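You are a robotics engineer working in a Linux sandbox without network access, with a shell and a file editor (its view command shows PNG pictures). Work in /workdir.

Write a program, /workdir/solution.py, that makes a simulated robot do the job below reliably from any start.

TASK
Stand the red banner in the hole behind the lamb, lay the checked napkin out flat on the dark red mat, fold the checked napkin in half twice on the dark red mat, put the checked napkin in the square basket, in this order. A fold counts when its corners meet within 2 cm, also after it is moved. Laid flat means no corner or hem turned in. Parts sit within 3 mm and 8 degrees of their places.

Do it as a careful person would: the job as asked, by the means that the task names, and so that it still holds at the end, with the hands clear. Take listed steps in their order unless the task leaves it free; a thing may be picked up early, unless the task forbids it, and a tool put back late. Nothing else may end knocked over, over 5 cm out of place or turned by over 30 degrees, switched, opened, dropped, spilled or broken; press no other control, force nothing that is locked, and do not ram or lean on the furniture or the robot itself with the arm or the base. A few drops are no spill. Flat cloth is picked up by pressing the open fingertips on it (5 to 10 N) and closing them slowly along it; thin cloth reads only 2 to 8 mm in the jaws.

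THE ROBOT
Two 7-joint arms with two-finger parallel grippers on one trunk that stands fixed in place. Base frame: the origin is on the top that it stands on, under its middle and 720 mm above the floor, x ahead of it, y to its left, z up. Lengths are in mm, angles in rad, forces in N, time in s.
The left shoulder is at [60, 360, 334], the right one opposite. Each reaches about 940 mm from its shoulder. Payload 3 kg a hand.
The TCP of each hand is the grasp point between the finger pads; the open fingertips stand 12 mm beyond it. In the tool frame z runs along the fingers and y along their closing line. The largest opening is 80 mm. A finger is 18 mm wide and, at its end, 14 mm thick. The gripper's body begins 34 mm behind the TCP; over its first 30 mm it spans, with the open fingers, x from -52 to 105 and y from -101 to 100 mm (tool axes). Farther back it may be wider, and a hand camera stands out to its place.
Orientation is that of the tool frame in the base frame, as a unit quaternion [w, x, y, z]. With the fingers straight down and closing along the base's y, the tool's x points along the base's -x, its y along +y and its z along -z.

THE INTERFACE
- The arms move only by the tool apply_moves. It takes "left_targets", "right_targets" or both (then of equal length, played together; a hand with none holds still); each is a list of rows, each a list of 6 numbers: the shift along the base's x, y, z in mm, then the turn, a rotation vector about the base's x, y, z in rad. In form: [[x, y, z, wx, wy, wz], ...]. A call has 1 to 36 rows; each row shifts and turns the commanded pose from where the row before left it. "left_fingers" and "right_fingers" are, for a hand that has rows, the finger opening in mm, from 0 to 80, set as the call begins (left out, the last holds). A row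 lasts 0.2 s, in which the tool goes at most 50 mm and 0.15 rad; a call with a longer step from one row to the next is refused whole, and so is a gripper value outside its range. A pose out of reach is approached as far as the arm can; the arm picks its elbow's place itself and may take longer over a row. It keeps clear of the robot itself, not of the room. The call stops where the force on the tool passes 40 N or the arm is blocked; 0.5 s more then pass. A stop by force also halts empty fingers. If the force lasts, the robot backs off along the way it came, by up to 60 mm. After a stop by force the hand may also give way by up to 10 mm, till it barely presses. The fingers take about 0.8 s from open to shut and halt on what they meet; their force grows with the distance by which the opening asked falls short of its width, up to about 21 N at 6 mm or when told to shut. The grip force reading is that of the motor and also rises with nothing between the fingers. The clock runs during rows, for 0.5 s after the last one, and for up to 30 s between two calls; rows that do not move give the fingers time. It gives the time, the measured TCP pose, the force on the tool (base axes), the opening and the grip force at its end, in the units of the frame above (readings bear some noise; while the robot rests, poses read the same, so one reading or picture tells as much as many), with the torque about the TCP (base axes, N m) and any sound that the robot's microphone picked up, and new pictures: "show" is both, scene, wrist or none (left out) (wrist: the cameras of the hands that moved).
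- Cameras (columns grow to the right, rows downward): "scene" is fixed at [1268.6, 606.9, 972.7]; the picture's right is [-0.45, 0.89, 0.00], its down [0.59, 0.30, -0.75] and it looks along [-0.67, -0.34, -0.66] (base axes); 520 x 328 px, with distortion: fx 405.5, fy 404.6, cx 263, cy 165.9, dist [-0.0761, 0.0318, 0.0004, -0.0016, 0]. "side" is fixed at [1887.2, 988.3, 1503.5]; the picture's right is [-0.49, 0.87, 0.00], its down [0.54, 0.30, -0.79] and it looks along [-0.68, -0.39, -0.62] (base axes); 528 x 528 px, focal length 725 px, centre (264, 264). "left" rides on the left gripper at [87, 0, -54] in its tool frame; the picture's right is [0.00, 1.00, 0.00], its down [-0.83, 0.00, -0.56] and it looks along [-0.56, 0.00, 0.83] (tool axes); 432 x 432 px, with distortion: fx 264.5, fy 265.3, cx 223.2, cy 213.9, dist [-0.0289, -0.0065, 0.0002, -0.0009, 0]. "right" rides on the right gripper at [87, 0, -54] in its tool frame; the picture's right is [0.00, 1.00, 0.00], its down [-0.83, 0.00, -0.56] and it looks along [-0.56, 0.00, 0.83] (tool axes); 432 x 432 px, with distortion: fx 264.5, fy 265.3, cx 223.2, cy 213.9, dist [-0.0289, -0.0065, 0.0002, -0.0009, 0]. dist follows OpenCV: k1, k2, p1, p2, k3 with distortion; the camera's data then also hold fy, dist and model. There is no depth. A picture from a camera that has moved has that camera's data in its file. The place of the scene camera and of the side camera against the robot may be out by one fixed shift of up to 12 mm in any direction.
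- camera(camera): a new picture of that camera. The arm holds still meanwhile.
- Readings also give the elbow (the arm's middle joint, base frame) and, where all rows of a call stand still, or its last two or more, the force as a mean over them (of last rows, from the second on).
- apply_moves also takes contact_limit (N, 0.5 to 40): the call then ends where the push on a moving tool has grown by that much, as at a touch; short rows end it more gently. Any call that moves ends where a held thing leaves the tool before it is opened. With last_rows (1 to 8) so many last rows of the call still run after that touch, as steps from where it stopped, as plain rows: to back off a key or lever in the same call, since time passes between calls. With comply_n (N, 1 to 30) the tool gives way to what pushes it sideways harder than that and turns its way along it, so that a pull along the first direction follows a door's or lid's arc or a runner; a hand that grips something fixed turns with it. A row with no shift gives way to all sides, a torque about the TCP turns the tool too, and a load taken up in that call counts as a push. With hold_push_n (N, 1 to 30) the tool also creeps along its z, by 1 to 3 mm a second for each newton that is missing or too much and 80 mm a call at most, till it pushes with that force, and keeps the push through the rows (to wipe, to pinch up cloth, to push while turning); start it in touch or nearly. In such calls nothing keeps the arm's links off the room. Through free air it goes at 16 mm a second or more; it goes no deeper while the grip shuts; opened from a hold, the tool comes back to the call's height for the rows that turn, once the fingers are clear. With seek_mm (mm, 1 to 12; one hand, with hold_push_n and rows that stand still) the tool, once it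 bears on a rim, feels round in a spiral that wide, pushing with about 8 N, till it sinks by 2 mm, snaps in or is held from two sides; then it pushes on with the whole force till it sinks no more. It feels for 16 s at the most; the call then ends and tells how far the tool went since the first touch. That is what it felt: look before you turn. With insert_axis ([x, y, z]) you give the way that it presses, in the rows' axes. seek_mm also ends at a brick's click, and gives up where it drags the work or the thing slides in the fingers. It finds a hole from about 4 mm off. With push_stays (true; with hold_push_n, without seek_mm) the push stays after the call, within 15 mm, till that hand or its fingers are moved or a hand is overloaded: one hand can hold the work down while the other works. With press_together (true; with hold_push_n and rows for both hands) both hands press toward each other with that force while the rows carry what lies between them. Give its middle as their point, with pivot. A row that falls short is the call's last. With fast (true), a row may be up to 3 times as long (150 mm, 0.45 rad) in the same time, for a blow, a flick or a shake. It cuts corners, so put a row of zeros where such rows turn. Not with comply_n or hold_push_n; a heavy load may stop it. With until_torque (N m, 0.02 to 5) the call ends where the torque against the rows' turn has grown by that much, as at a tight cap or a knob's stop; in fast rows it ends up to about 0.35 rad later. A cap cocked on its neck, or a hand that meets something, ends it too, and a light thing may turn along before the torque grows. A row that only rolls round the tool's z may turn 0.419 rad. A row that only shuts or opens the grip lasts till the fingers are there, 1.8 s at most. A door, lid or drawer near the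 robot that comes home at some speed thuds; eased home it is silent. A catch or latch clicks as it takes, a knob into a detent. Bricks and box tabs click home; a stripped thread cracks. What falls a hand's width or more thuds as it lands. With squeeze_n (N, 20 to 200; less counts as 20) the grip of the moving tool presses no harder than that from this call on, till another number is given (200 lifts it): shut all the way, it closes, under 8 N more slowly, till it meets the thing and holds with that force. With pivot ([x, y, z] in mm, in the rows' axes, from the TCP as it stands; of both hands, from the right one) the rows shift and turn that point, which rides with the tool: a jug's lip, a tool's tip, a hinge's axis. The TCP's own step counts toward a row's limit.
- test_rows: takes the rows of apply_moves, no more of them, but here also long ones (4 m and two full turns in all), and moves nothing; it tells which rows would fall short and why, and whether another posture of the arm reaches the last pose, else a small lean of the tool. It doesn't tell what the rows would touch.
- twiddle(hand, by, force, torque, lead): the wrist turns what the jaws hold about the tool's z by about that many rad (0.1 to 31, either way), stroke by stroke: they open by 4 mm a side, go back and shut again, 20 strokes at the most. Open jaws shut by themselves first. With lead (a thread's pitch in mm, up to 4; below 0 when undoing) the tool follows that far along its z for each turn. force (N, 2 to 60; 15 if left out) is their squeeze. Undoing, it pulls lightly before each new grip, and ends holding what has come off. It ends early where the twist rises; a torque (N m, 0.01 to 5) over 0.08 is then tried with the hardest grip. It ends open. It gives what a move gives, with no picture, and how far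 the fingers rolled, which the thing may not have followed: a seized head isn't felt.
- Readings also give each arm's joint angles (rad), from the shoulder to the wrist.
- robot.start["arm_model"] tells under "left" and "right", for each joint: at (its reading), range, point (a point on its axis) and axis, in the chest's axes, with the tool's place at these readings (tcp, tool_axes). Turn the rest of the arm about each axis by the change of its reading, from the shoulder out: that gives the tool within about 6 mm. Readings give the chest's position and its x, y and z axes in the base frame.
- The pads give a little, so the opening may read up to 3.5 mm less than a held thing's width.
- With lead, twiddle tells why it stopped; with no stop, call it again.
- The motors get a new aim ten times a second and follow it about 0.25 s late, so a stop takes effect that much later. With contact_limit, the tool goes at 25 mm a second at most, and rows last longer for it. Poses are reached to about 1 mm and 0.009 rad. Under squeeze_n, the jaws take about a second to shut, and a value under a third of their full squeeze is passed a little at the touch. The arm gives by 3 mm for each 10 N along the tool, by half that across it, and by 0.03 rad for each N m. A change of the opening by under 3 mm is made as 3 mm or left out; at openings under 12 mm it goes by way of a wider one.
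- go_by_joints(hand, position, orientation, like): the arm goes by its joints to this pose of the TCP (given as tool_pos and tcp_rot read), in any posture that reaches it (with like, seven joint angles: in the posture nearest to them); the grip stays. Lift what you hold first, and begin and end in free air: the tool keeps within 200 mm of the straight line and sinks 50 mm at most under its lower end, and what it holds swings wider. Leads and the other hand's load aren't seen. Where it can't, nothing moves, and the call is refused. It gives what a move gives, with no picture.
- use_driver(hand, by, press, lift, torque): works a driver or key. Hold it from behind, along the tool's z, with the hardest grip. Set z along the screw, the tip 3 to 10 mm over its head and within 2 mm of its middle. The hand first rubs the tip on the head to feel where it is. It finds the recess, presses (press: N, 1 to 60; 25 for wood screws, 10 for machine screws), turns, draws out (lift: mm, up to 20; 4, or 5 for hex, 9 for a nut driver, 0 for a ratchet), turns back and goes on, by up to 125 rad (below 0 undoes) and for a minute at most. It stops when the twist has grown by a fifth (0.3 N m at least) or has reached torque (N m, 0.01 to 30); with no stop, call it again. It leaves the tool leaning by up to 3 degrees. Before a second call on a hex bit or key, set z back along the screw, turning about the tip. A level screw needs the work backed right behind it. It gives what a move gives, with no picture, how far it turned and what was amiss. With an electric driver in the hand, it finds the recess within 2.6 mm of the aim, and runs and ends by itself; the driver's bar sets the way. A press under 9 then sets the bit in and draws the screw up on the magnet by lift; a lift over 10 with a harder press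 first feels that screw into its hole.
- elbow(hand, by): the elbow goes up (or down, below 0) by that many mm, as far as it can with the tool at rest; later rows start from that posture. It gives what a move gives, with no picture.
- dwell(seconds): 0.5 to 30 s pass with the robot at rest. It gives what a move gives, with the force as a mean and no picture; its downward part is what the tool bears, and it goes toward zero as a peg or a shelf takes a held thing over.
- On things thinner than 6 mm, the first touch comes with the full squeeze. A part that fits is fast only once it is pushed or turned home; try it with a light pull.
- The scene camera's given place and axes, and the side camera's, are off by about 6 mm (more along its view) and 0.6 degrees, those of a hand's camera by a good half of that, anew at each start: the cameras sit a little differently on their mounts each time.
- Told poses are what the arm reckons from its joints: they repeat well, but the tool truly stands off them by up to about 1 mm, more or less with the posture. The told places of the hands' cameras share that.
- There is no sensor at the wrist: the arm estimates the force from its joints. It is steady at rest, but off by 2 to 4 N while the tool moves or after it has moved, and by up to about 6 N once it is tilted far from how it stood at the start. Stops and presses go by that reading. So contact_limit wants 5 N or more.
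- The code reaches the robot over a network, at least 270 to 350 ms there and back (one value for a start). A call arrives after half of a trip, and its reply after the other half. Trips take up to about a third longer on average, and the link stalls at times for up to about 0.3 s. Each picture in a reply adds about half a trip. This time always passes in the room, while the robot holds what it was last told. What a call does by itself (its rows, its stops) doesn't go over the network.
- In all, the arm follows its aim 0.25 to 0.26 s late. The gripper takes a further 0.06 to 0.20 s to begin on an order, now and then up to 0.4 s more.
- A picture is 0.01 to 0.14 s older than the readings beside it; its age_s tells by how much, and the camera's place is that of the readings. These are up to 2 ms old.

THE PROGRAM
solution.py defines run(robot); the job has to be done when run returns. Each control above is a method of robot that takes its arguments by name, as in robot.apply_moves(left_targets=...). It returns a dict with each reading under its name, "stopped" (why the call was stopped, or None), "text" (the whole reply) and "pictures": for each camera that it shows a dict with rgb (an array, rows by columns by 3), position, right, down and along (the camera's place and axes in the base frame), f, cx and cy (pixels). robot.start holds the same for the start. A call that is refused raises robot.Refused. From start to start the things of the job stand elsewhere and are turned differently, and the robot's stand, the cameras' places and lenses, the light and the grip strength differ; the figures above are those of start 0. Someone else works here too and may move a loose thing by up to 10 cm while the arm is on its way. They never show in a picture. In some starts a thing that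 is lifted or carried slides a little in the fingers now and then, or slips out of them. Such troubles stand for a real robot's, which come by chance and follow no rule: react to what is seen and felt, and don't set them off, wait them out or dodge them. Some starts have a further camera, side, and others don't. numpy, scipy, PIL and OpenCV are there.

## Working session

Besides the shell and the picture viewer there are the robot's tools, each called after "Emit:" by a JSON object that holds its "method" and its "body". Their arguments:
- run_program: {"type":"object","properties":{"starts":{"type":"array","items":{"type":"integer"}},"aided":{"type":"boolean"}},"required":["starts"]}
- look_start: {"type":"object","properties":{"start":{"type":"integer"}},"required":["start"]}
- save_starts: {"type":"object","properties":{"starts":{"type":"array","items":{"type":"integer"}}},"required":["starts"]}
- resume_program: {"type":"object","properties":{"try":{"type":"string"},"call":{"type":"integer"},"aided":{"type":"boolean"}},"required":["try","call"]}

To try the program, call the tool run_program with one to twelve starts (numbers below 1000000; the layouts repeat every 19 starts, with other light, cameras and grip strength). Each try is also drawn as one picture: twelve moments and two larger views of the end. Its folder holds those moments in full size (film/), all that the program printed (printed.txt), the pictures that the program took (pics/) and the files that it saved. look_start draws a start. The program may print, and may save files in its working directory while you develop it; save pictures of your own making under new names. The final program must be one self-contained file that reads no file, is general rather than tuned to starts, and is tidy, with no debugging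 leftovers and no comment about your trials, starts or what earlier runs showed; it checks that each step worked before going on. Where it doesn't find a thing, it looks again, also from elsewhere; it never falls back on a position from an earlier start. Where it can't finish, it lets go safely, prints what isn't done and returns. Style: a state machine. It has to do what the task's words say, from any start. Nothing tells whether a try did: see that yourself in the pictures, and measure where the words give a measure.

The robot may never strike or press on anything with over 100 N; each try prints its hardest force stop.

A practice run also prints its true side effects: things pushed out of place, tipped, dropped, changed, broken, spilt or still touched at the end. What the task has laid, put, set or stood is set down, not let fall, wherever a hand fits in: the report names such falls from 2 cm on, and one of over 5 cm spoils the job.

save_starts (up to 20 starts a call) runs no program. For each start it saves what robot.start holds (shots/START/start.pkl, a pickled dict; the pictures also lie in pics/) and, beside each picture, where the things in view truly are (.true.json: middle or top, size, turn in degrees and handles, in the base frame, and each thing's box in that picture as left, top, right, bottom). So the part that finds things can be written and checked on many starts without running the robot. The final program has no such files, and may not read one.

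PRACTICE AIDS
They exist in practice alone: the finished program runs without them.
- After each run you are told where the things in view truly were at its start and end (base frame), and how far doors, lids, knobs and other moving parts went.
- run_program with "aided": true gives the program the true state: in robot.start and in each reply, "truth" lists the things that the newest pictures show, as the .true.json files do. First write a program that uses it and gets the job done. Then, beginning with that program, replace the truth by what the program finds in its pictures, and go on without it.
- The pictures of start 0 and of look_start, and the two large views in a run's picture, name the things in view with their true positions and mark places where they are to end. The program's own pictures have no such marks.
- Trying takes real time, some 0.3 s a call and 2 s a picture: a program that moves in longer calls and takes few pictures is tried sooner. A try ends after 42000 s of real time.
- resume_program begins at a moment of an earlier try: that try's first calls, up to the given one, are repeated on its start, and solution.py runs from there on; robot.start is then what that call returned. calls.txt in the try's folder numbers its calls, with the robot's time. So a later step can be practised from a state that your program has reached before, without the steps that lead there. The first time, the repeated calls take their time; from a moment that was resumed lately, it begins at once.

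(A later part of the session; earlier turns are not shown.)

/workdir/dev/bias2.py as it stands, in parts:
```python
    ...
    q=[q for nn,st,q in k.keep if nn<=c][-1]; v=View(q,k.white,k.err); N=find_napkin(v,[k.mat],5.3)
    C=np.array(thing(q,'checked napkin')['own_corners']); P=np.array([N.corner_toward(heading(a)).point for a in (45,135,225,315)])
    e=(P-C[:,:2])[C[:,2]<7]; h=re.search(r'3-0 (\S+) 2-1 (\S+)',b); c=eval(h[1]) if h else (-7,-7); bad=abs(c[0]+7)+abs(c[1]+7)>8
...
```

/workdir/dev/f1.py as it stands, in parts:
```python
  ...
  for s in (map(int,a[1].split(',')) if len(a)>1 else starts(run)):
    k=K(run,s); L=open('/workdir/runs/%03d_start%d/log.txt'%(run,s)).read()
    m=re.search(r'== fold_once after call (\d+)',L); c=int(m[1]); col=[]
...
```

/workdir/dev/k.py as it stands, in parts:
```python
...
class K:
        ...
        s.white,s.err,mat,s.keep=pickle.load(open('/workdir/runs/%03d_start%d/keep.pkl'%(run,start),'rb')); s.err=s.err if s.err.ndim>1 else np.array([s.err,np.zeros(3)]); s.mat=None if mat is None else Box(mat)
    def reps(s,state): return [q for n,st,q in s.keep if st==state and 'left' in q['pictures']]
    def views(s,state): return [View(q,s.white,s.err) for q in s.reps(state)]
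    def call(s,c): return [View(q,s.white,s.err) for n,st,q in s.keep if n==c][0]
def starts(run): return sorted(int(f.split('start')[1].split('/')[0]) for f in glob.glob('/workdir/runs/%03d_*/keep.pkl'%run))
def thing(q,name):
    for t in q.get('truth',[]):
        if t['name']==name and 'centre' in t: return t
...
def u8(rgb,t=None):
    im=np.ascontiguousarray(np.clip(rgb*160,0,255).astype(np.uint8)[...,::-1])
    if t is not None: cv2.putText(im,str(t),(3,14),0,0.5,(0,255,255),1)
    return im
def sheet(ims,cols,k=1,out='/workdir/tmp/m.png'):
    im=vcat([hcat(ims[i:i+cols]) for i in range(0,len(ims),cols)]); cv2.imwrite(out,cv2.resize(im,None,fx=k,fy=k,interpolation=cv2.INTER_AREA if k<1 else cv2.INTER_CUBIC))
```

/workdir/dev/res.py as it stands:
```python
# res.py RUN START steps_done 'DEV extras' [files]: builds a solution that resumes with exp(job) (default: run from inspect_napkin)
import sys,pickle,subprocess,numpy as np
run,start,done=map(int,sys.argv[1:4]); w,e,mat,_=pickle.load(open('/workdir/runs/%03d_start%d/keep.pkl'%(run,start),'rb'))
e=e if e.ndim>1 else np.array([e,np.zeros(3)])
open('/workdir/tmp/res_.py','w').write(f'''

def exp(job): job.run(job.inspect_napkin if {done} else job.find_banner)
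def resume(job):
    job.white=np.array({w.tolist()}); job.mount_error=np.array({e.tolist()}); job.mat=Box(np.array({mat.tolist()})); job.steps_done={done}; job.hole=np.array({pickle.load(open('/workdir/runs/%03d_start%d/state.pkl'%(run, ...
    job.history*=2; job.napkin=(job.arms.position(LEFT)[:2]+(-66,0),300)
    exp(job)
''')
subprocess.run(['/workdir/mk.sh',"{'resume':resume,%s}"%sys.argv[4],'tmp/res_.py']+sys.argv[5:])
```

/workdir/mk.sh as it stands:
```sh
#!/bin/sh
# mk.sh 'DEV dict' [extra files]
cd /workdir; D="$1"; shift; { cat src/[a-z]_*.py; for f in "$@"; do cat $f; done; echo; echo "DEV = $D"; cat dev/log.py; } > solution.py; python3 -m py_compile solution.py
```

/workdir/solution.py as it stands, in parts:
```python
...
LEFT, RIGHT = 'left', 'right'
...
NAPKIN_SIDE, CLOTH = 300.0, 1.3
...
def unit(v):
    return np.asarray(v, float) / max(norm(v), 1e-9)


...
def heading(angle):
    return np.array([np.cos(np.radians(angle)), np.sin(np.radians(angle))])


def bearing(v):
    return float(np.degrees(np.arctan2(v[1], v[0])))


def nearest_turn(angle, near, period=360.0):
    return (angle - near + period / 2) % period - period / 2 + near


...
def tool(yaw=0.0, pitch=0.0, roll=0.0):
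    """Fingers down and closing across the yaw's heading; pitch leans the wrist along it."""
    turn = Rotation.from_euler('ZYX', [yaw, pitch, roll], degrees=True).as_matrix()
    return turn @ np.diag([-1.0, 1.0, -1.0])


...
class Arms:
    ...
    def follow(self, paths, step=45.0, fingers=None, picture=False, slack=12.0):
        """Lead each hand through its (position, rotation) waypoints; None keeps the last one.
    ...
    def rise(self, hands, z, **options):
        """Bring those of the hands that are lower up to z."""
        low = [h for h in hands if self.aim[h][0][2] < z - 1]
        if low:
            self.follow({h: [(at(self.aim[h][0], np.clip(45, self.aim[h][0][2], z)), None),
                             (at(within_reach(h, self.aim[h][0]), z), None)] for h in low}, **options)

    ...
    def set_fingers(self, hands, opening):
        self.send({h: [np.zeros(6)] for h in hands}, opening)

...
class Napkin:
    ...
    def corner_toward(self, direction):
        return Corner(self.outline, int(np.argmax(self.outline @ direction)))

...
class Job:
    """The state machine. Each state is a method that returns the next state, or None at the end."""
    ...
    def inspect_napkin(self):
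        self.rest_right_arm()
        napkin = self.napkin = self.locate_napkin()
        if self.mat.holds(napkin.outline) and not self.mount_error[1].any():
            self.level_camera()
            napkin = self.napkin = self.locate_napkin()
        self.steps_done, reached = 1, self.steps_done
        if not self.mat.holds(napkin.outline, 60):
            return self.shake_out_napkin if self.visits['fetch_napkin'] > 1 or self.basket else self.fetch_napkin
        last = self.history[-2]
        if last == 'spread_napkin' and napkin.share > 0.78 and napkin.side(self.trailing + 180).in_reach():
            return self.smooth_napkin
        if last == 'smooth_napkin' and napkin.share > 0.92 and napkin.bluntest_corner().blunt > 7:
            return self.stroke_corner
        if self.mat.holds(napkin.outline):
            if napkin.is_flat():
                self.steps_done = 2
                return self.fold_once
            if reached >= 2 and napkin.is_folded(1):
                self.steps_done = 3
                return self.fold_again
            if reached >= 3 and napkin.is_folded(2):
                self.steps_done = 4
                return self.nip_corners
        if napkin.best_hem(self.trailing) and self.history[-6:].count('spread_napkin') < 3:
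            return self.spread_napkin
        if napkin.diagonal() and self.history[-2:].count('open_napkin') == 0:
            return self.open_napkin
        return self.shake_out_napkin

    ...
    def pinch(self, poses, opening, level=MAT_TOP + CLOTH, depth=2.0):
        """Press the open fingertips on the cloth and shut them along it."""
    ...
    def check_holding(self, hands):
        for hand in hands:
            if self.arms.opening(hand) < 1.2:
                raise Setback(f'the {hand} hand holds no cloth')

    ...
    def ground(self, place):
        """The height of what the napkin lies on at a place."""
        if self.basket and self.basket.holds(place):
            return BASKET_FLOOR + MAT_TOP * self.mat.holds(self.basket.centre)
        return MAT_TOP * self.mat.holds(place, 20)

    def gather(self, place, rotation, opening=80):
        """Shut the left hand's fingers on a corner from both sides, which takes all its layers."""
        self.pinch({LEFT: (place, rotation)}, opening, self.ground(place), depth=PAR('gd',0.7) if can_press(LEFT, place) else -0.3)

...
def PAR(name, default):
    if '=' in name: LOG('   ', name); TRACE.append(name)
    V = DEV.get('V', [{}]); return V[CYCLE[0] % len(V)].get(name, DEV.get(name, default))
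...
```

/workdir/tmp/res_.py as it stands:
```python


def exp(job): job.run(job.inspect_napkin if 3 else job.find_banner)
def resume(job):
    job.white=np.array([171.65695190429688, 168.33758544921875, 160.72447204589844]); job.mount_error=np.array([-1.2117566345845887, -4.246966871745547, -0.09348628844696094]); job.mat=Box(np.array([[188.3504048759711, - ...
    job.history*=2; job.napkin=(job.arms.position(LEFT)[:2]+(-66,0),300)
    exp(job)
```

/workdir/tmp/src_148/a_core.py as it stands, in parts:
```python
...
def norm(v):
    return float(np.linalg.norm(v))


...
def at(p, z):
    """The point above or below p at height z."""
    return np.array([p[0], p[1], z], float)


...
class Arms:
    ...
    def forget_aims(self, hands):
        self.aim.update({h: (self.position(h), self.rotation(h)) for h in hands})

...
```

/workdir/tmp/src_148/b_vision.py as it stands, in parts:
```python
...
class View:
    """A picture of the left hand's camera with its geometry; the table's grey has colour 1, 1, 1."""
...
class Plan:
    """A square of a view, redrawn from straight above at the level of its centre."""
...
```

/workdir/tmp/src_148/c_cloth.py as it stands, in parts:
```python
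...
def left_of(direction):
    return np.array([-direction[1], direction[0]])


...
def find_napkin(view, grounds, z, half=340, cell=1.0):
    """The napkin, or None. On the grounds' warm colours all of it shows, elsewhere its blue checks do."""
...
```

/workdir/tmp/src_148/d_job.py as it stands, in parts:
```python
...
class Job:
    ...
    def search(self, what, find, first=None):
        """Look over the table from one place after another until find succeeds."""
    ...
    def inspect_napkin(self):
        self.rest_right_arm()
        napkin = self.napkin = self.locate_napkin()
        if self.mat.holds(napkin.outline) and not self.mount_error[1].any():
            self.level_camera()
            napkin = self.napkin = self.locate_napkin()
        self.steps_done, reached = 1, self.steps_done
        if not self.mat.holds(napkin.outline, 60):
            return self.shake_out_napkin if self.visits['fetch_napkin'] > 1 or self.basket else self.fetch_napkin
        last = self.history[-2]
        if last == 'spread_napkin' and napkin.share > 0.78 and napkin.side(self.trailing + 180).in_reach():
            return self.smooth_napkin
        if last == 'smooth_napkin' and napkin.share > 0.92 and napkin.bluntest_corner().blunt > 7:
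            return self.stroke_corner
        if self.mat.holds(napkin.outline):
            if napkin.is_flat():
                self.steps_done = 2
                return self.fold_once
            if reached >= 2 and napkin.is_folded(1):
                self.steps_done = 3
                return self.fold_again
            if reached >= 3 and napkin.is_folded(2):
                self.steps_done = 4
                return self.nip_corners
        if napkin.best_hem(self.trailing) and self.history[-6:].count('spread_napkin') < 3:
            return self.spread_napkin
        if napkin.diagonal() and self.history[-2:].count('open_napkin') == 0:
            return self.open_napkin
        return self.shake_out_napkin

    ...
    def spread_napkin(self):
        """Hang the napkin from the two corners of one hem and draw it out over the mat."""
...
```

View /workdir/tmp/m.png

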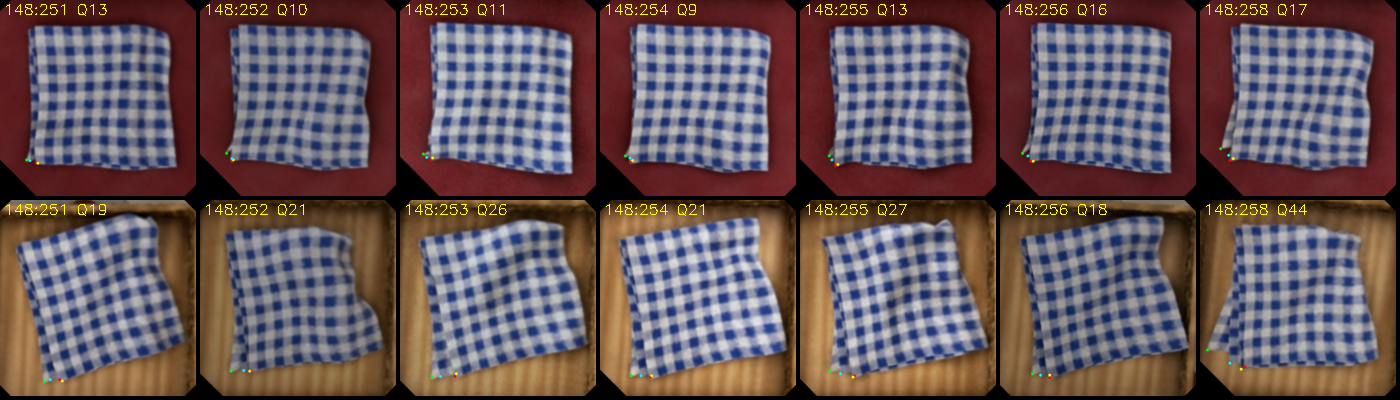

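```bash
cd /workdir/dev; cat k.py; cat > nv.py <<'EOF'
# nv.py size RUN:starts ... : close views of the nips (before/after), true corners, tips, finger places
from k import *
import re
ims=[]; S=int(sys.argv[1]); sl=sys.argv[2]
for a in sys.argv[3:]:
  a=a.split(':'); run=int(a[0])
  for s in (map(int,a[1].split(',')) if len(a)>1 else starts(run)):
    k=K(run,s); L=open('/workdir/runs/%03d_start%d/log.txt'%(run,s)).read()
    calls={int(m[1]):(np.array(eval(m[2])),float(m[3])) for m in re.finditer(r'#(\d+) t\d+ l (\[.*?\]) F\[.*?\] w([\d.]+)',L)}
    sel=[(n,q) for n,st,q in k.keep if st=='nip_corners' and 'left' in q['pictures'] and 140<q['pictures']['left']['position'][2]<160]
    for n,q in eval('sel[%s]'%sl):
        v=View(q,k.white,k.err); t=thing(q,'checked napkin'); C=np.array(t['own_corners'])
        P=Plan(v,at(C.mean(0),C[:,2].min()),80,1/3); im=u8(P.rgb*0.9); px=lambda p: tuple(((p[:2]-P.low)*3).astype(int).tolist())
        for p,col in zip(C,((0,255,0),(0,0,255),(0,255,255),(255,255,0))): cv2.circle(im,px(p),5,col,-1)
        y=v.tool_rotation[:2,1]; y/=norm(y); x=left_of(y)
        low=[calls[c] for c in range(n+1,n+4) if c in calls and calls[c][0][2]<30 and calls[c][1]>20]
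        if low:
            p,w=low[0]
            for sg in (1,-1): cv2.polylines(im,[np.array([px(p[:2]+sg*y*b+x*c) for b,c in ((w/2,-9),(w/2,9),(w/2+14,9),(w/2+14,-9))])],True,(255,0,255),2)
        im=cv2.warpAffine(im[::-1].copy(),cv2.getRotationMatrix2D((240,240),45,1),(480,480))[50:430,50:430]
        im=cv2.resize(im,(S,S),interpolation=cv2.INTER_AREA)
        cv2.putText(im,'%d:%d #%d Q%d'%(run,s,n,max(norm(p-r) for p in C for r in C)),(3,14),0,0.45,(0,255,255),1); ims.append(im)
sheet(ims,1400//(S+4))
EOF
python3 nv.py 228 2: 148:251,252,253,254,255,258
```

```text
import pickle,glob,sys
import os
if os.path.exists("/workdir/tmp/m.png") and "keep" not in os.environ: os.remove("/workdir/tmp/m.png")
for f in sorted(glob.glob('/workdir/src/[a-z]_*.py')): exec(open(f).read())
np.set_printoptions(precision=1,suppress=True,linewidth=200)
class K:
    def __init__(s,run,start):
        s.white,s.err,mat,s.keep=pickle.load(open('/workdir/runs/%03d_start%d/keep.pkl'%(run,start),'rb')); s.err=s.err if s.err.ndim>1 else np.array([s.err,np.zeros(3)]); s.mat=None if mat is None else Box(mat)
    def reps(s,state): return [q for n,st,q in s.keep if st==state and 'left' in q['pictures']]
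    def views(s,state): return [View(q,s.white,s.err) for q in s.reps(state)]
    def call(s,c): return [View(q,s.white,s.err) for n,st,q in s.keep if n==c][0]
def starts(run): return sorted(int(f.split('start')[1].split('/')[0]) for f in glob.glob('/workdir/runs/%03d_*/keep.pkl'%run))
def thing(q,name):
    for t in q.get('truth',[]):
        if t['name']==name and 'centre' in t: return t
def hcat(ims):
    H=max(i.shape[0] for i in ims); return np.hstack([cv2.copyMakeBorder(i,0,H-i.shape[0],0,4,0) for i in ims])
def vcat(ims):
    W=max(i.shape[1] for i in ims); return np.vstack([cv2.copyMakeBorder(i,0,4,0,W-i.shape[1],0) for i in ims])
def u8(rgb,t=None):
    im=np.ascontiguousarray(np.clip(rgb*160,0,255).astype(np.uint8)[...,::-1])
    if t is not None: cv2.putText(im,str(t),(3,14),0,0.5,(0,255,255),1)
    return im
def sheet(ims,cols,k=1,out='/workdir/tmp/m.png'):
    im=vcat([hcat(ims[i:i+cols]) for i in range(0,len(ims),cols)]); cv2.imwrite(out,cv2.resize(im,None,fx=k,fy=k,interpolation=cv2.INTER_AREA if k<1 else cv2.INTER_CUBIC))
```

View /workdir/tmp/m.png

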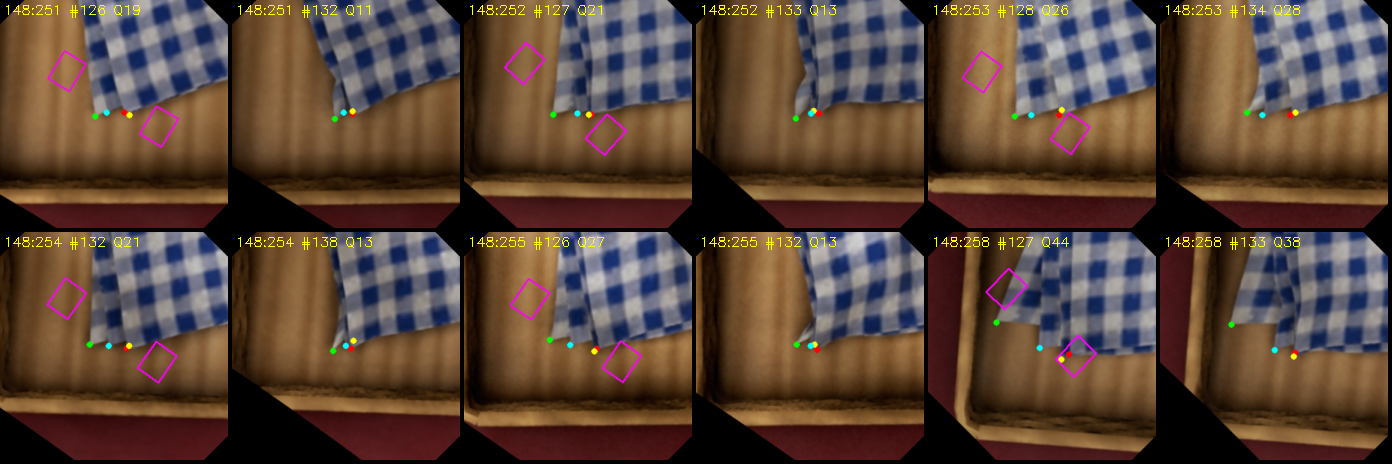

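```bash
cd /workdir; for s in 251 252 253 254 255 256 258; do echo $s; sed -n '/== draw_into/,/== inspect/p' runs/148_start$s/log.txt | grep '^  #' | sed -n '7,8p;12,14p' | cut -c1-130; done; cat dev/x42.py; grep -v '^  #' runs/148_start257/log.txt | tail -32 | cut -c1-200
```

```text
251
  #110 t354 l [439.2, -33.9, 22.5] F[1, 0, 3] w2.2 j0.0 
  #111 t357 l [439.5, -33.4, 86.8] F[0, 0, 0] w2.2 j-0.0 
  #115 t363 r [521.8, -129.2, 28.7] F[-1, -1, 0] w2.6 j-0.2 
  #116 t366 r [521.9, -128.7, 86.8] F[0, 0, 0] w2.6 j-0.3 
  #117 t373 l [609.0, 132.3, 28.3] F[-1, 0, -1] w2.2 j0.3 | r [700.1, 45.9, 29.7] F[-1, -2, 3] w2.6 j-0.2 
252
  #111 t365 l [437.5, -32.2, 22.2] F[0, 2, 0] w1.8 j0.0 
  #112 t368 l [437.0, -32.3, 86.7] F[-1, 1, -3] w1.8 j0.0 
  #116 t376 r [519.4, -131.1, 28.7] F[2, -1, -1] w1.8 j-0.3 
  #117 t378 r [518.1, -131.2, 86.9] F[1, 0, 0] w1.8 j-0.4 
  #118 t385 l [604.9, 131.5, 28.1] F[0, 2, -1] w1.8 j0.3 | r [695.8, 41.4, 30.7] F[-2, -2, 5] w1.8 j-0.2 
253
  #114 t374 l [444.4, 2.7, 22.6] F[1, -1, 1] w2.2 j0.3 
  #115 t377 l [444.0, 3.0, 86.7] F[0, -1, -1] w2.2 j0.2 
  #119 t384 r [524.2, -93.5, 28.7] F[0, 0, 2] w2.4 j-0.1 
  #120 t386 r [524.3, -92.9, 87.4] F[0, 1, 0] w2.4 j-0.1 
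  #121 t393 l [614.8, 165.9, 28.1] F[0, -4, 0] w2.2 j0.4 | r [703.5, 79.1, 29.0] F[0, 0, 1] w2.4 j-0.1 
254
  #112 t381 l [441.5, -34.5, 23.4] F[1, 2, 4] w3.9 j0.0 
  #113 t384 l [441.3, -35.2, 87.1] F[0, 1, 0] w1.6 j0.0 
  #117 t391 r [522.4, -131.9, 28.4] F[-2, 1, 2] w0.0 j-0.2 
  #118 t392 r [522.4, -131.9, 50.1] F[-2, 0, 2] w0.0 j-0.2 
  #119 t394 r [539.3, -115.4, 50.7] F[-1, -1, 1] w41.9 j-0.2 
255
  #110 t357 l [441.1, -35.7, 24.0] F[0, 1, 3] w4.1 j0.0 
  #111 t360 l [441.0, -36.3, 86.6] F[0, -1, -3] w1.7 j-0.0 
  #115 t366 r [522.5, -131.2, 28.2] F[1, -1, 0] w2.0 j-0.2 
  #116 t369 r [522.9, -131.1, 86.6] F[1, 0, -1] w2.0 j-0.3 
  #117 t376 l [611.3, 132.0, 30.5] F[-3, -2, 4] w1.7 j0.3 | r [700.6, 43.6, 32.4] F[-2, -2, 7] w2.0 j-0.2 
256
  #144 t493 l [438.7, 2.5, 23.3] F[2, 1, 0] w2.2 j0.5 
  #145 t496 l [438.3, 1.7, 88.0] F[0, -1, 1] w2.2 j0.3 
  #149 t502 r [517.1, -98.0, 28.3] F[0, 1, 1] w2.8 j0.2 
  #150 t505 r [517.5, -98.5, 87.0] F[0, 0, 0] w2.8 j0.2 
  #151 t512 l [617.2, 160.0, 28.6] F[-2, 0, 3] w2.2 j0.4 | r [703.5, 65.9, 29.0] F[1, 0, 3] w2.8 j0.1 
258
  #113 t363 l [446.2, -34.0, 25.1] F[-2, 1, 6] w3.7 j0.2 
  #114 t366 l [446.0, -32.8, 86.3] F[0, 1, -1] w1.9 j0.1 
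  #118 t373 r [518.6, -133.8, 28.0] F[0, 1, 1] w1.8 j-0.3 
  #119 t376 r [518.2, -133.9, 86.5] F[0, 0, 1] w1.8 j-0.3 
  #120 t383 l [629.0, 117.5, 31.2] F[-1, 0, 4] w1.9 j0.3 | r [709.3, 25.3, 30.4] F[-2, 0, 6] w1.8 j-0.2 

def exp(self):
    arms = self.arms; STATE[0]='y'
    def say(tag):
        STATE[0]='y'; self.rest_right_arm(); self.napkin=self.locate_napkin(); print(tag,*TRACE,_nap()[4:].replace('rel3,2,1',''),self.napkin.box.size.round()); TRACE.clear()
    say('start')
    for k,v in enumerate(DEV['V']):
        CYCLE[0]=k; root,facing=self.crease_root(),self.napkin.box.facing(45); ridge=Ridge(arms,124,facing-90,-23); STATE[0]='x' if k==0 else 'y'
        try:
            self.grip_crease(ridge,root,facing); STATE[0]='y'
            ridge.lead(root,facing,[(10,76),(40,36),(50,25),(60,23)],step=[8,8,8,4])
        except Setback as e: print(e)
        arms.move_jaws({h: 4*UP for h in BOTH}, 24); arms.rise(BOTH,200,step=25)
        self.napkin=(root-10*heading(45),220)
        say(str(v))
      easter banner [302.0, 191.0, 134.0] -32.0 0 [65.0, 202.0]
== check_banner after call 18
      easter banner [307.0, 186.0, 71.0] -32.0 4 [1.0, 141.0]
== inspect_napkin after call 20
   seen share 0.399 box [215. 222.] sides [(217, 20, 89), (166, 21, 106), (200, 25, 81), (171, 11, 90)] corners [[685.0, 197.0], [680.0, 414.0], [515.0, 429.0], [517.0, 230.0]]
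== fetch_napkin after call 22
== inspect_napkin after call 29
      nap 552,71,5 479,-22,5 368,-275,5 600,-223,5 top27 open0.73 d01,23,03,12,02,13=[118, 238, 298, 276, 392, 235]
   seen share 0.695 box [250. 308.] sides [(299, 6, 90), (179, 7, 77), (304, 22, 106), (242, 18, 81)] corners [[599.0, -224.0], [552.0, 71.0], [380.0, 26.0], [364.0, -278.0]]
== spread_napkin after call 32
== inspect_napkin after call 47
      nap 626,116,5 374,66,5 333,-189,5 628,-183,5 top18 open0.99 d01,23,03,12,02,13=[257, 295, 299, 258, 423, 356]
   seen share 0.942 box [300. 309.] sides [(298, 9, 88), (282, 21, 82), (269, 15, 164), (293, 9, 93)] corners [[627.0, -185.0], [625.0, 114.0], [345.0, 78.0], [334.0, -191.0]]
== smooth_napkin after call 49
== inspect_napkin after call 55
      nap 651,117,5 392,69,5 347,-183,5 643,-186,5 top18 open0.99 d01,23,03,12,02,13=[263, 296, 303, 256, 427, 358]
   seen share 0.950 box [305. 313.] sides [(305, 10, 85), (290, 20, 71), (267, 15, 162), (296, 8, 90)] corners [[643.0, -188.0], [652.0, 117.0], [365.0, 82.0], [347.0, -184.0]]
== stroke_corner after call 57
== inspect_napkin after call 59
      nap 651,117,5 395,68,5 347,-183,5 643,-186,5 top12 open1.00 d01,23,03,12,02,13=[261, 296, 303, 256, 427, 355]
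   seen share 0.950 box [304. 312.] sides [(304, 10, 87), (270, 12, 75), (283, 26, 157), (295, 8, 94)] corners [[643.0, -187.0], [651.0, 116.0], [382.0, 96.0], [348.0, -185.0]]
== spread_napkin after call 61
== inspect_napkin after call 76
      nap 642,80,5 383,51,5 319,-202,5 613,-221,5 top22 open0.97 d01,23,03,12,02,13=[261, 295, 302, 261, 429, 356]
   seen share 0.932 box [309. 302.] sides [(303, 9, 86), (274, 11, 74), (285, 25, 157), (292, 12, 95)] corners [[612.0, -223.0], [643.0, 78.0], [369.0, 78.0], [321.0, -203.0]]
== smooth_napkin after call 78
== inspect_napkin after call 84
      nap 631,71,5 377,34,5 317,-223,5 613,-229,5 top19 open0.98 d01,23,03,12,02,13=[257, 296, 301, 264, 430, 353]
   seen share 0.939 box [309. 300.] sides [(302, 9, 88), (271, 12, 75), (288, 25, 154), (296, 9, 91)] corners [[612.0, -231.0], [632.0, 70.0], [362.0, 61.0], [316.0, -223.0]]
== stroke_corner after call 87
== inspect_napkin after call 93
   seen share 0.938 box [309. 300.] sides [(301, 9, 92), (271, 12, 73), (288, 24, 155), (296, 8, 90)] corners [[612.0, -230.0], [632.0, 70.0], [361.0, 60.0], [316.0, -224.0]]
```

```bash
cd /workdir/dev; python3 iv.py 148 172 0:4 2
```

```text
(no output)
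```

View /workdir/tmp/m.png

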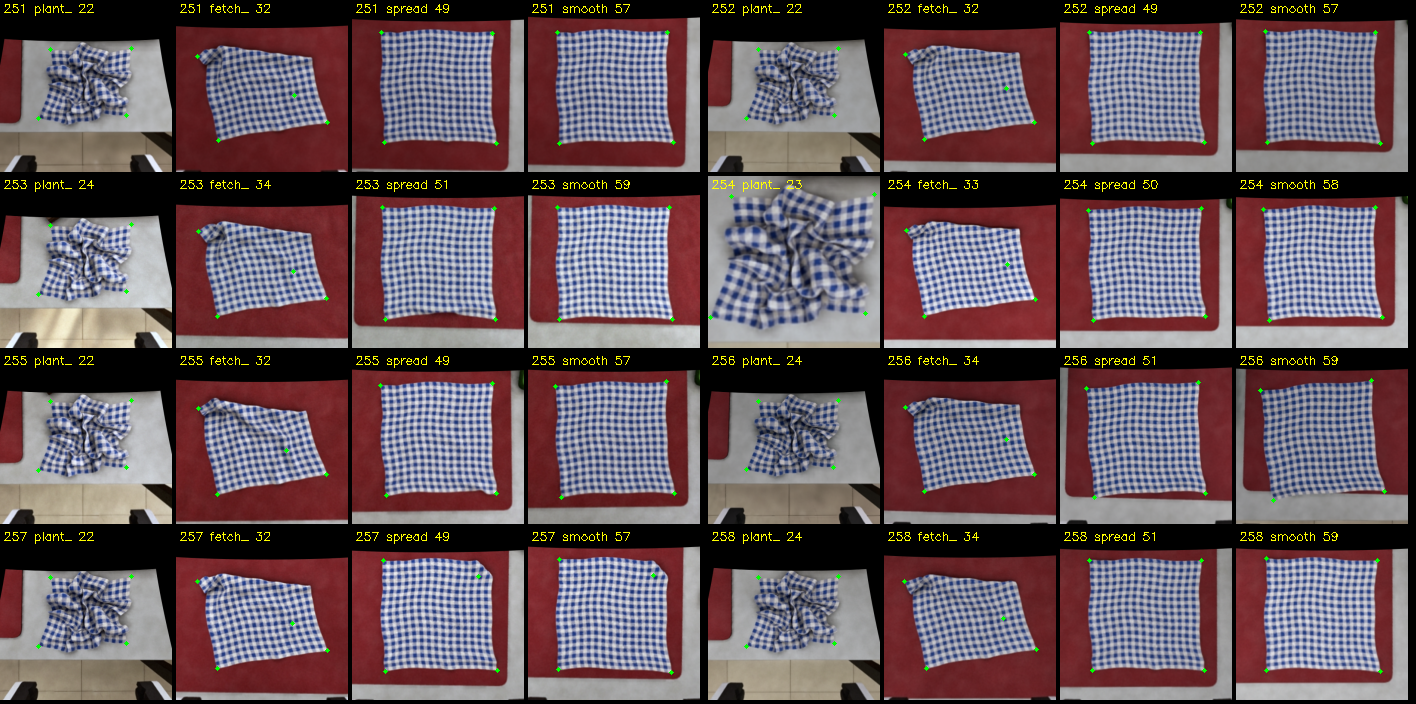

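```bash
cd /workdir; cat > dev/x52.py <<'EOF'

def fetch_napkin(self):
    arms, napkin = self.arms, self.napkin
    corner, far = napkin.corner_toward(heading(-135)), napkin.corner_toward(heading(-45))
    place = corner.point + PAR('fb', 36) * corner.behind + PAR('fa', 16) * corner.ahead
    yaw = nearest_turn(bearing(corner.behind) - 90, -30, 180)
    print(corner.point.round(), round(bearing(corner.ahead)), round(bearing(corner.behind)), far.point.round())
    self.pinch({LEFT: (place, tool(yaw))}, 46, self.ground(place) + CLOTH)
    arms.rise([LEFT], 50, step=10)
    self.check_holding([LEFT])
    goal = far.point + PAR('fl', 280) * heading(PAR('fh', -120))
    back = unit(place - goal)
    arms.follow({LEFT: [(at(goal, 45), tool(yaw + PAR('ft', 45))), (at(goal + 10 * back, 22), None)]}, step=25)
    arms.set_fingers([LEFT], 30)
    self.napkin, self.trailing = ((goal + napkin.box.centre) / 2, 450), 0
    return self.inspect_napkin
Job.fetch_napkin = fetch_napkin
EOF
python3 dev/res.py 148 257 1 "'stop':{'fold_once':1,'shake_out_napkin':1,'open_napkin':1,'spread_napkin':2,'fetch_napkin':2}" dev/x52.py; sed -i 's/if not self.mat.holds(napkin.outline, 60):/if not self.visits["fetch_napkin"]:/' solution.py
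```

```text
(no output)
```

Emit:
{"method": "resume_program", "body": {"try": "148_start257", "call": 22, "aided": true}}

```text
start 257: the program ran to its end; ended at 87 s after 11 calls; force stops 0; side effects: none; picture: runs/149_start257/film.png
truly, at the start (base frame, mm): plaster lamb middle [241.0, 214.0, 40.0], turned 162.0 degrees; easter banner middle [447.0, 212.0, 73.0], turned -98.0 degrees; checked napkin middle [599.0, 322.0, 11.0], its own corners [[504.0, 440.0, 1.0], [507.0, 224.0, 1.0], [690.0, 192.0, 1.0], [683.0, 427.0, 1.0]], 48% lying open; dark red mat top [405.0, -152.0, 4.0], turned -91.0 degrees; square basket top [361.0, 413.0, 5.0], turned -90.0 degrees; square basket middle [361.0, 413.0, 15.0], turned -90.0 degrees; white egg middle [546.0, 742.0, 71.0], turned 0.0 degrees; white egg middle [494.0, 794.0, 71.0], turned 0.0 degrees; dye bowl middle [290.0, 750.0, 80.0], turned 0.0 degrees; banner block middle [451.0, 239.0, 12.0], turned -98.0 degrees; boiled egg tray middle [520.0, 820.0, 50.0], turned 90.0 degrees; dark red mat middle [405.0, -152.0, 2.0], turned -91.0 degrees; white egg middle [546.0, 846.0, 71.0], turned 0.0 degrees
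truly, at the end (base frame, mm): plaster lamb middle [241.0, 214.0, 40.0], turned 162.0 degrees; easter banner middle [307.0, 186.0, 71.0], turned -32.0 degrees; checked napkin middle [596.0, 317.0, 11.0], its own corners [[496.0, 453.0, 1.0], [513.0, 201.0, 1.0], [691.0, 191.0, 1.0], [683.0, 427.0, 1.0]], 52% lying open; dark red mat top [405.0, -152.0, 4.0], turned -91.0 degrees; square basket top [361.0, 413.0, 5.0], turned -90.0 degrees; small t-shirt middle [369.0, -584.0, 52.0], its own corners (two of the hem, then the upper outer ends) [[479.0, -559.0, 55.0], [476.0, -634.0, 49.0], [397.0, -651.0, 51.0], [400.0, -521.0, 52.0]], the middle of its top edge [480.0, -582.0, 51.0], 29% lying open; banner block middle [451.0, 239.0, 12.0], turned -98.0 degrees; folded t-shirt middle [376.0, -582.0, 31.0], turned -89.0 degrees; folded t-shirt middle [387.0, -589.0, 10.0], turned -91.0 degrees; square basket middle [361.0, 413.0, 15.0], turned -90.0 degrees
[518. 228.] -1 92 [688. 194.]
fetch_napkin: the left hand holds no cloth
[0.48] fetc [0.52] t=87 real 30
```

```bash
cd /workdir/dev; python3 iv.py 149 330; grep -v '^  #' ../runs/149*/log.txt | cut -c1-200
```

```text
== inspect_napkin after call 0
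      plaster lamb [241.0, 214.0, 40.0] 162.0 0 [0.0, 80.0]
      easter banner [307.0, 186.0, 71.0] -32.0 4 [1.0, 141.0]
      nap 504,440,1 507,224,1 690,192,1 683,427,1 top45 open0.48 d01,23,03,12,02,13=[216, 235, 179, 186, 310, 269]
      banner block [451.0, 239.0, 12.0] -98.0 0 [0.0, 24.0]
      square basket [361.0, 413.0, 15.0] -90.0 0 [0.0, 30.0]
   seen share 0.398 box [215. 222.] sides [(218, 20, 86), (164, 22, 106), (199, 25, 80), (173, 11, 91)] corners [[688.0, 194.0], [681.0, 412.0], [517.0, 427.0], [519.0, 228.0]]
== fetch_napkin after call 1
== inspect_napkin after call 10
      nap 496,453,1 513,201,1 691,191,1 683,427,1 top45 open0.52 d01,23,03,12,02,13=[253, 236, 189, 178, 327, 283]
   seen share 0.437 box [220. 231.] sides [(219, 22, 93), (175, 26, 99), (233, 25, 81), (164, 17, 90)] corners [[688.0, 194.0], [681.0, 413.0], [508.0, 437.0], [525.0, 205.0]]
```

View /workdir/tmp/m.png

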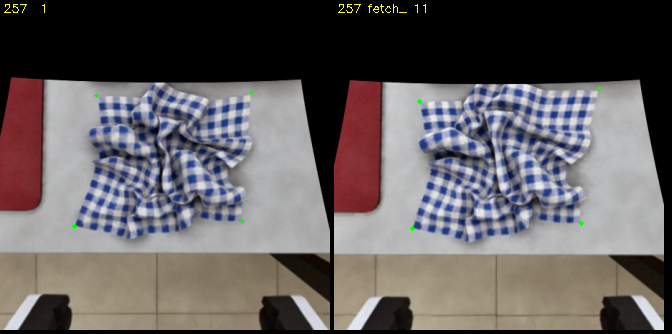

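```bash
cd /workdir; grep '^  #' runs/149*/log.txt | cut -c1-150; cd dev; cat > /tmp/v.py <<'EOF'
from k import *
k=K(149,257); v=k.call(1); P=Plan(v,np.array([590,320,1.]),150,0.4); im=u8(P.rgb*0.9)
for p in ((507,224),(504,440),(690,192),(683,427)): cv2.circle(im,tuple(((p-P.low)/0.4).astype(int).tolist()),3,(0,255,0),-1)
N=find_napkin(v,[k.mat],5.3); cv2.polylines(im,[((N.outline-P.low)/0.4).astype(np.int32)],True,(0,0,255))
cv2.imwrite('/workdir/tmp/m.png',np.ascontiguousarray(im.transpose(1,0,2)))
EOF
PYTHONPATH=. python3 /tmp/v.py
```

```text
  #1 t66 l [670.4, 316.6, 212.1] F[1, 2, -1] w80.0 j0.2 
  #2 t69 l [533.7, 264.3, 200.4] F[0, 3, 0] w46.0 j0.3 
  #3 t71 l [534.0, 264.3, 46.9] F[1, 1, 1] w46.0 j0.2 
  #4 t74 l [533.4, 263.7, 14.1] F[0, 3, 6] w45.9 j0.1 
  #5 t77 l [534.0, 264.1, 14.4] F[0, 3, 6] w0.0 j0.1 
  #6 t79 l [532.5, 264.0, 50.3] F[1, 1, -1] w0.0 j0.2 
  #7 t80 l [532.6, 264.0, 50.1] F[1, 1, -1] w44.2 j0.2 | r [519.4, -479.9, 300.5] F[-1, 1, -2] w44.0 j-0.3 
  #8 t82 l [532.3, 264.2, 90.0] F[1, 2, 0] w44.2 j0.2 
  #9 t83 l [532.3, 263.8, 89.9] F[1, 2, 0] w80.0 j0.2 | r [519.5, -479.8, 300.5] F[-1, 1, -2] w80.0 j-0.3 
  #10 t85 l [532.2, 264.0, 200.3] F[0, 2, -1] w80.0 j0.3 
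  #11 t87 l [670.6, 319.1, 211.8] F[0, 2, -1] w80.0 j0.2 Traceback (most recent call last):
  File "/tmp/v.py", line 1, in <module>
    from k import *
  File "/workdir/dev/k.py", line 4, in <module>
    for f in sorted(glob.glob('/workdir/src/[a-z]_*.py')): exec(open(f).read())
                                                           ~~~~^^^^^^^^^^^^^^^^
  File "<string>", line 10, in <module>
ModuleNotFoundError: No module named 'cv2'
```

View /workdir/tmp/m.png

```text
The path /workdir/tmp/m.png does not exist. Please provide a valid path.
```

```bash
cd /workdir/dev; mv /tmp/v.py t8.py; python3 t8.py
```

```text
(no output)
```

View /workdir/tmp/m.png

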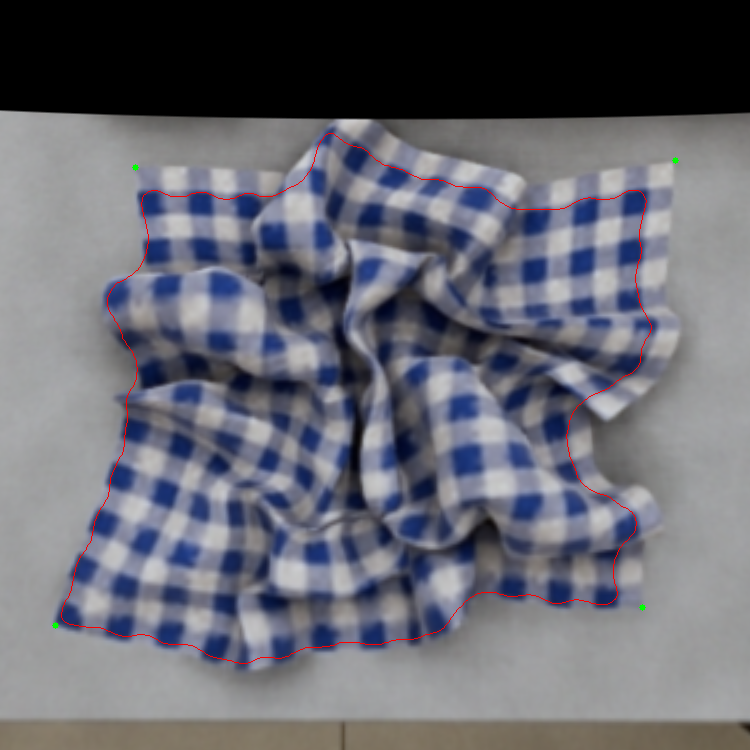

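```bash
cd /workdir; cat > dev/x52.py <<'EOF'

def fetch_napkin(self):
    arms, napkin = self.arms, self.napkin
    corner, far = napkin.corner_toward(heading(-135)), napkin.corner_toward(heading(-45))
    place = corner.point + PAR('fb', 12) * corner.inward
    yaw = nearest_turn(bearing(corner.inward), PAR('fy', -120), 180)
    self.gather(place, tool(yaw), 66)
    arms.rise([LEFT], 34, step=10)
    self.check_holding([LEFT])
    goal = far.point + PAR('fl', 280) * heading(PAR('fh', -125))
    back = unit(place - goal)
    arms.follow({LEFT: [(at(goal, 30), tool(yaw + PAR('ft', 40))), (at(goal + 2 * back, 20), None)]}, step=25)
    arms.set_fingers([LEFT], 40)
    self.napkin, self.trailing = ((goal + napkin.box.centre) / 2, 450), 0
    return self.inspect_napkin
Job.fetch_napkin = fetch_napkin
EOF
python3 dev/res.py 148 257 1 "'stop':{'fold_once':1,'shake_out_napkin':1,'open_napkin':1,'spread_napkin':2,'fetch_napkin':2}" dev/x52.py; sed -i 's/if not self.mat.holds(napkin.outline, 60):/if not self.visits["fetch_napkin"]:/' solution.py
```

```text
(no output)
```

Emit:
{"method": "resume_program", "body": {"try": "148_start257", "call": 22, "aided": true}}

```text
start 257: the program ran to its end; ended at 95 s after 9 calls; force stops 0; side effects: none; picture: runs/150_start257/film.png
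truly, at the start (base frame, mm): plaster lamb middle [241.0, 214.0, 40.0], turned 162.0 degrees; easter banner middle [447.0, 212.0, 73.0], turned -98.0 degrees; checked napkin middle [599.0, 322.0, 11.0], its own corners [[504.0, 440.0, 1.0], [507.0, 224.0, 1.0], [690.0, 192.0, 1.0], [683.0, 427.0, 1.0]], 48% lying open; dark red mat top [405.0, -152.0, 4.0], turned -91.0 degrees; square basket top [361.0, 413.0, 5.0], turned -90.0 degrees; square basket middle [361.0, 413.0, 15.0], turned -90.0 degrees; white egg middle [546.0, 742.0, 71.0], turned 0.0 degrees; white egg middle [494.0, 794.0, 71.0], turned 0.0 degrees; dye bowl middle [290.0, 750.0, 80.0], turned 0.0 degrees; banner block middle [451.0, 239.0, 12.0], turned -98.0 degrees; boiled egg tray middle [520.0, 820.0, 50.0], turned 90.0 degrees; dark red mat middle [405.0, -152.0, 2.0], turned -91.0 degrees; white egg middle [546.0, 846.0, 71.0], turned 0.0 degrees
truly, at the end (base frame, mm): plaster lamb middle [241.0, 214.0, 40.0], turned 162.0 degrees; checked napkin middle [581.0, 135.0, 7.0], its own corners [[474.0, 224.0, 1.0], [531.0, -52.0, 5.0], [761.0, 97.0, -20.0], [583.0, 331.0, 1.0]], 78% lying open; dark red mat top [405.0, -152.0, 4.0], turned -91.0 degrees; square basket top [361.0, 413.0, 5.0], turned -90.0 degrees; small t-shirt middle [369.0, -584.0, 52.0], its own corners (two of the hem, then the upper outer ends) [[479.0, -559.0, 55.0], [476.0, -634.0, 49.0], [397.0, -651.0, 51.0], [400.0, -521.0, 52.0]], the middle of its top edge [480.0, -582.0, 51.0], 29% lying open; folded t-shirt middle [376.0, -582.0, 31.0], turned -89.0 degrees; folded t-shirt middle [387.0, -589.0, 10.0], turned -91.0 degrees; banner block middle [451.0, 239.0, 12.0], turned -98.0 degrees
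[0.48] fetc [0.78] t=95 real 46
```

```bash
cd /workdir/dev; python3 iv.py 150 330; grep -v '^  #' ../runs/150*/log.txt | tail -n +7 | cut -c1-200
```

```text
   seen share 0.399 box [215. 223.] sides [(218, 20, 86), (165, 21, 107), (200, 25, 80), (172, 11, 92)] corners [[688.0, 194.0], [681.0, 412.0], [517.0, 427.0], [519.0, 228.0]]
== fetch_napkin after call 1
== inspect_napkin after call 8
      nap 474,224,1 531,-52,5 761,97,-20 583,331,1 top36 open0.78 d01,23,03,12,02,13=[282, 295, 153, 275, 315, 387]
   seen share 0.694 box [282. 296.] sides [(275, 26, 124), (166, 5, 91), (267, 21, 132), (271, 13, 46)] corners [[747.0, 96.0], [590.0, 322.0], [475.0, 202.0], [526.0, -60.0]]
```

View /workdir/tmp/m.png

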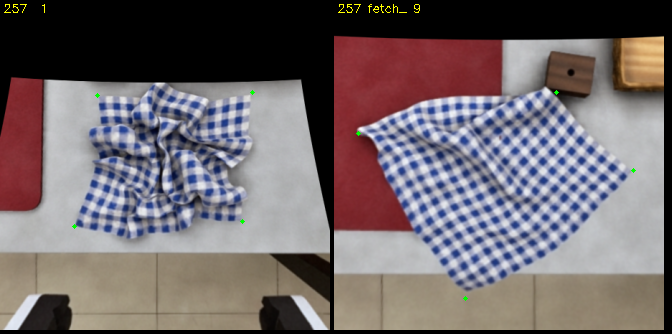

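```bash
cd /workdir/dev; cat > t9.py <<'EOF'
import glob,re,sys,numpy as np
out=[]
for d in sorted(glob.glob('/workdir/runs/*_start*')):
    n=int(d.split('/')[-1][:3])
    if n<int(sys.argv[1]): continue
    try: L=open(d+'/log.txt').read()
    except: continue
    m=re.search(r'== fetch_napkin.*?nap (\S+) (\S+) (\S+) (\S+) top.*?=(\[.*?\]).*?== spread_napkin.*?nap (\S+) (\S+) (\S+) (\S+) top(\d+).*?=(\[.*?\])',L,re.S)
    if not m: continue
    a=eval(m[5]); b=eval(m[11])
    out.append('%d:%s %d/%d>%d z%d,%d'%(n,d.split('start')[1],a[0],a[5],b[5],eval(m[7])[2],eval(m[8])[2])+('**' if b[5]<395 else ''))
print(len(out),' | '.join(out))
EOF
python3 t9.py 60; cat x49.py
```

```text
132 75:126 191/328>388 z5,6** | 75:127 178/319>414 z6,5 | 75:128 182/322>411 z5,5 | 75:129 125/258>405 z16,5 | 82:130 187/320>412 z5,5 | 82:131 165/310>414 z5,6 | 82:132 228/311>409 z11,5 | 82:133 176/316>412 z13,5 | 82:134 143/291>408 z18,6 | 82:135 146/275>415 z5,5 | 82:136 192/330>413 z5,5 | 82:137 187/327>409 z5,5 | 82:138 174/316>414 z7,7 | 82:139 120/252>414 z5,5 | 82:140 193/333>414 z5,5 | 82:141 228/298>414 z9,14 | 83:142 177/319>416 z7,5 | 83:143 155/299>411 z12,10 | 83:144 191/325>413 z5,5 | 83:145 232/303>390 z6,5** | 83:146 204/297>410 z19,5 | 83:147 147/277>415 z5,5 | 83:148 162/310>412 z5,5 | 83:149 192/329>412 z5,5 | 83:150 183/282>397 z25,11 | 83:151 219/284>410 z17,5 | 83:152 195/311>402 z22,5 | 83:153 179/323>413 z5,5 | 87:154 151/294>414 z5,5 | 87:155 181/281>397 z24,5 | 87:156 182/326>412 z5,5 | 87:157 177/311>410 z11,5 | 87:158 228/302>415 z9,5 | 87:159 186/325>414 z5,5 | 87:160 186/324>414 z5,5 | 87:161 198/329>416 z8,5 | 87:162 184/320>414 z5,9 | 87:163 187/327>412 z5,5 | 87:164 232/302>411 z5,5 | 87:165 164/267>390 z26,5** | 88:167 125/269>411 z16,5 | 88:168 150/295>410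 z16,11 | 88:169 183/325>414 z6,5 | 88:170 125/262>412 z5,5 | 88:171 124/262>412 z5,12 | 88:172 179/320>412 z5,5 | 88:173 167/316>415 z5,5 | 88:174 150/298>414 z5,5 | 88:175 191/332>415 z5,5 | 88:176 191/327>414 z5,5 | 88:177 228/321>412 z6,5 | 95:178 189/329>414 z5,5 | 95:179 178/324>413 z5,5 | 95:180 163/314>416 z5,16 | 95:181 228/314>410 z17,11 | 95:182 185/324>414 z6,5 | 95:183 191/329>411 z5,6 | 95:184 185/324>412 z5,7 | 95:185 129/273>412 z15,11 | 95:186 150/301>403 z18,5 | 95:187 148/290>410 z5,5 | 95:188 166/313>410 z5,5 | 95:189 124/267>413 z5,5 | 101:190 152/300>413 z14,5 | 101:191 153/302>414 z11,12 | 101:192 126/261>412 z5,5 | 101:193 126/274>413 z5,5 | 101:194 169/268>410 z5,5 | 101:195 186/323>414 z5,5 | 106:196 117/253>415 z6,5 | 106:197 159/303>412 z13,9 | 106:198 193/326>413 z6,5 | 106:199 131/274>416 z5,5 | 106:200 176/319>412 z13,7 | 106:201 191/331>415 z5,5 | 106:202 230/300>414 z10,5 | 106:203 185/326>414 z5,22 | 106:204 185/321>414 z5,5 | 106:205 235/289>414 z12,10 | 106:206 187/303>414 z5,7 | 106:207 161/299>412 z8,5 | 112:208 236/308>412 z13,5 | 112:209 245/319>411 z10,5 | 112:210 162/312>414 z5,5 | 112:211 194/336>415 z5,5 | 112:212 166/267>390 z26,5** | 112:213 136/282>411 z16,5 | 112:214 157/301>412 z11,5 | 112:215 229/303>417 z8,5 | 123:216 233/312>411 z8,5 | 123:217 229/299>413 z11,5 | 123:218 176/319>418 z9,5 | 123:219 166/315>415 z5,5 | 123:220 196/334>413 z5,12 | 123:221 194/330>413 z5,5 | 130:222 166/312>413 z5,7 | 130:223 192/332>414 z5,5 | 130:224 149/313>412 z5,5 | 130:225 176/318>414 z5,5 | 130:226 187/325>414 z5,5 | 130:227 164/311>414 z5,12 | 130:228 156/306>412 z15,5 | 130:229 176/318>412 z13,5 | 134:230 165/311>414 z5,5 | 134:231 191/328>417 z5,7 | 134:232 170/316>413 z14,8 | 134:233 178/317>414 z6,6 | 134:234 120/254>415 z6,9 | 134:235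 189/327>416 z5,5 | 136:236 228/301>414 z13,5 | 136:237 140/286>416 z5,5 | 136:238 123/254>412 z5,5 | 136:239 144/290>409 z17,5 | 136:240 229/300>416 z7,5 | 136:241 202/306>395 z30,8 | 137:242 122/267>412 z5,5 | 137:243 146/271>414 z5,5 | 137:244 188/285>399 z25,5 | 137:245 181/324>414 z5,5 | 137:246 125/263>416 z5,5 | 137:247 147/297>412 z18,5 | 137:248 163/316>385 z19,10** | 137:249 187/326>414 z5,5 | 137:250 184/322>415 z5,5 | 148:251 116/237>411 z14,5 | 148:252 118/257>414 z5,11 | 148:253 117/235>417 z5,5 | 148:254 120/260>416 z5,5 | 148:255 125/217>415 z6,5 | 148:256 120/259>416 z5,6 | 148:257 118/235>356 z5,5** | 148:258 120/246>413 z5,12

def fetch_napkin(self):
    arms, napkin = self.arms, self.napkin
    corner = napkin.corner_toward(heading(-45))
    place = corner.point + 38 * corner.ahead + 20 * corner.behind
    level = self.ground(place) + CLOTH
    self.pinch({LEFT: (place, tool(nearest_turn(bearing(corner.ahead) - 90, -30, 180)))}, 50, level)
    arms.rise([LEFT], 50, step=10)
    self.check_holding([LEFT])
    y = self.mat.centre[1] + 150
    for x, dy, z, yaw in DEV['P']:
        arms.follow({LEFT: [((x, y + dy, z), tool(yaw))]}, step=DEV.get('step', 25))
        if DEV.get('peek'): arms.send({LEFT: [np.zeros(6)]}, show='both'); TRACE.append('%d,%d,%d' % tuple(TR['checked napkin']['own_corners'][1]))
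    arms.shift({LEFT: (10, 7, -23)}, step=25)
    arms.set_fingers([LEFT], 30)
    self.napkin, self.trailing = (np.array([480, y - 100]), 450), 0
    return self.inspect_napkin
Job.fetch_napkin = fetch_napkin
```

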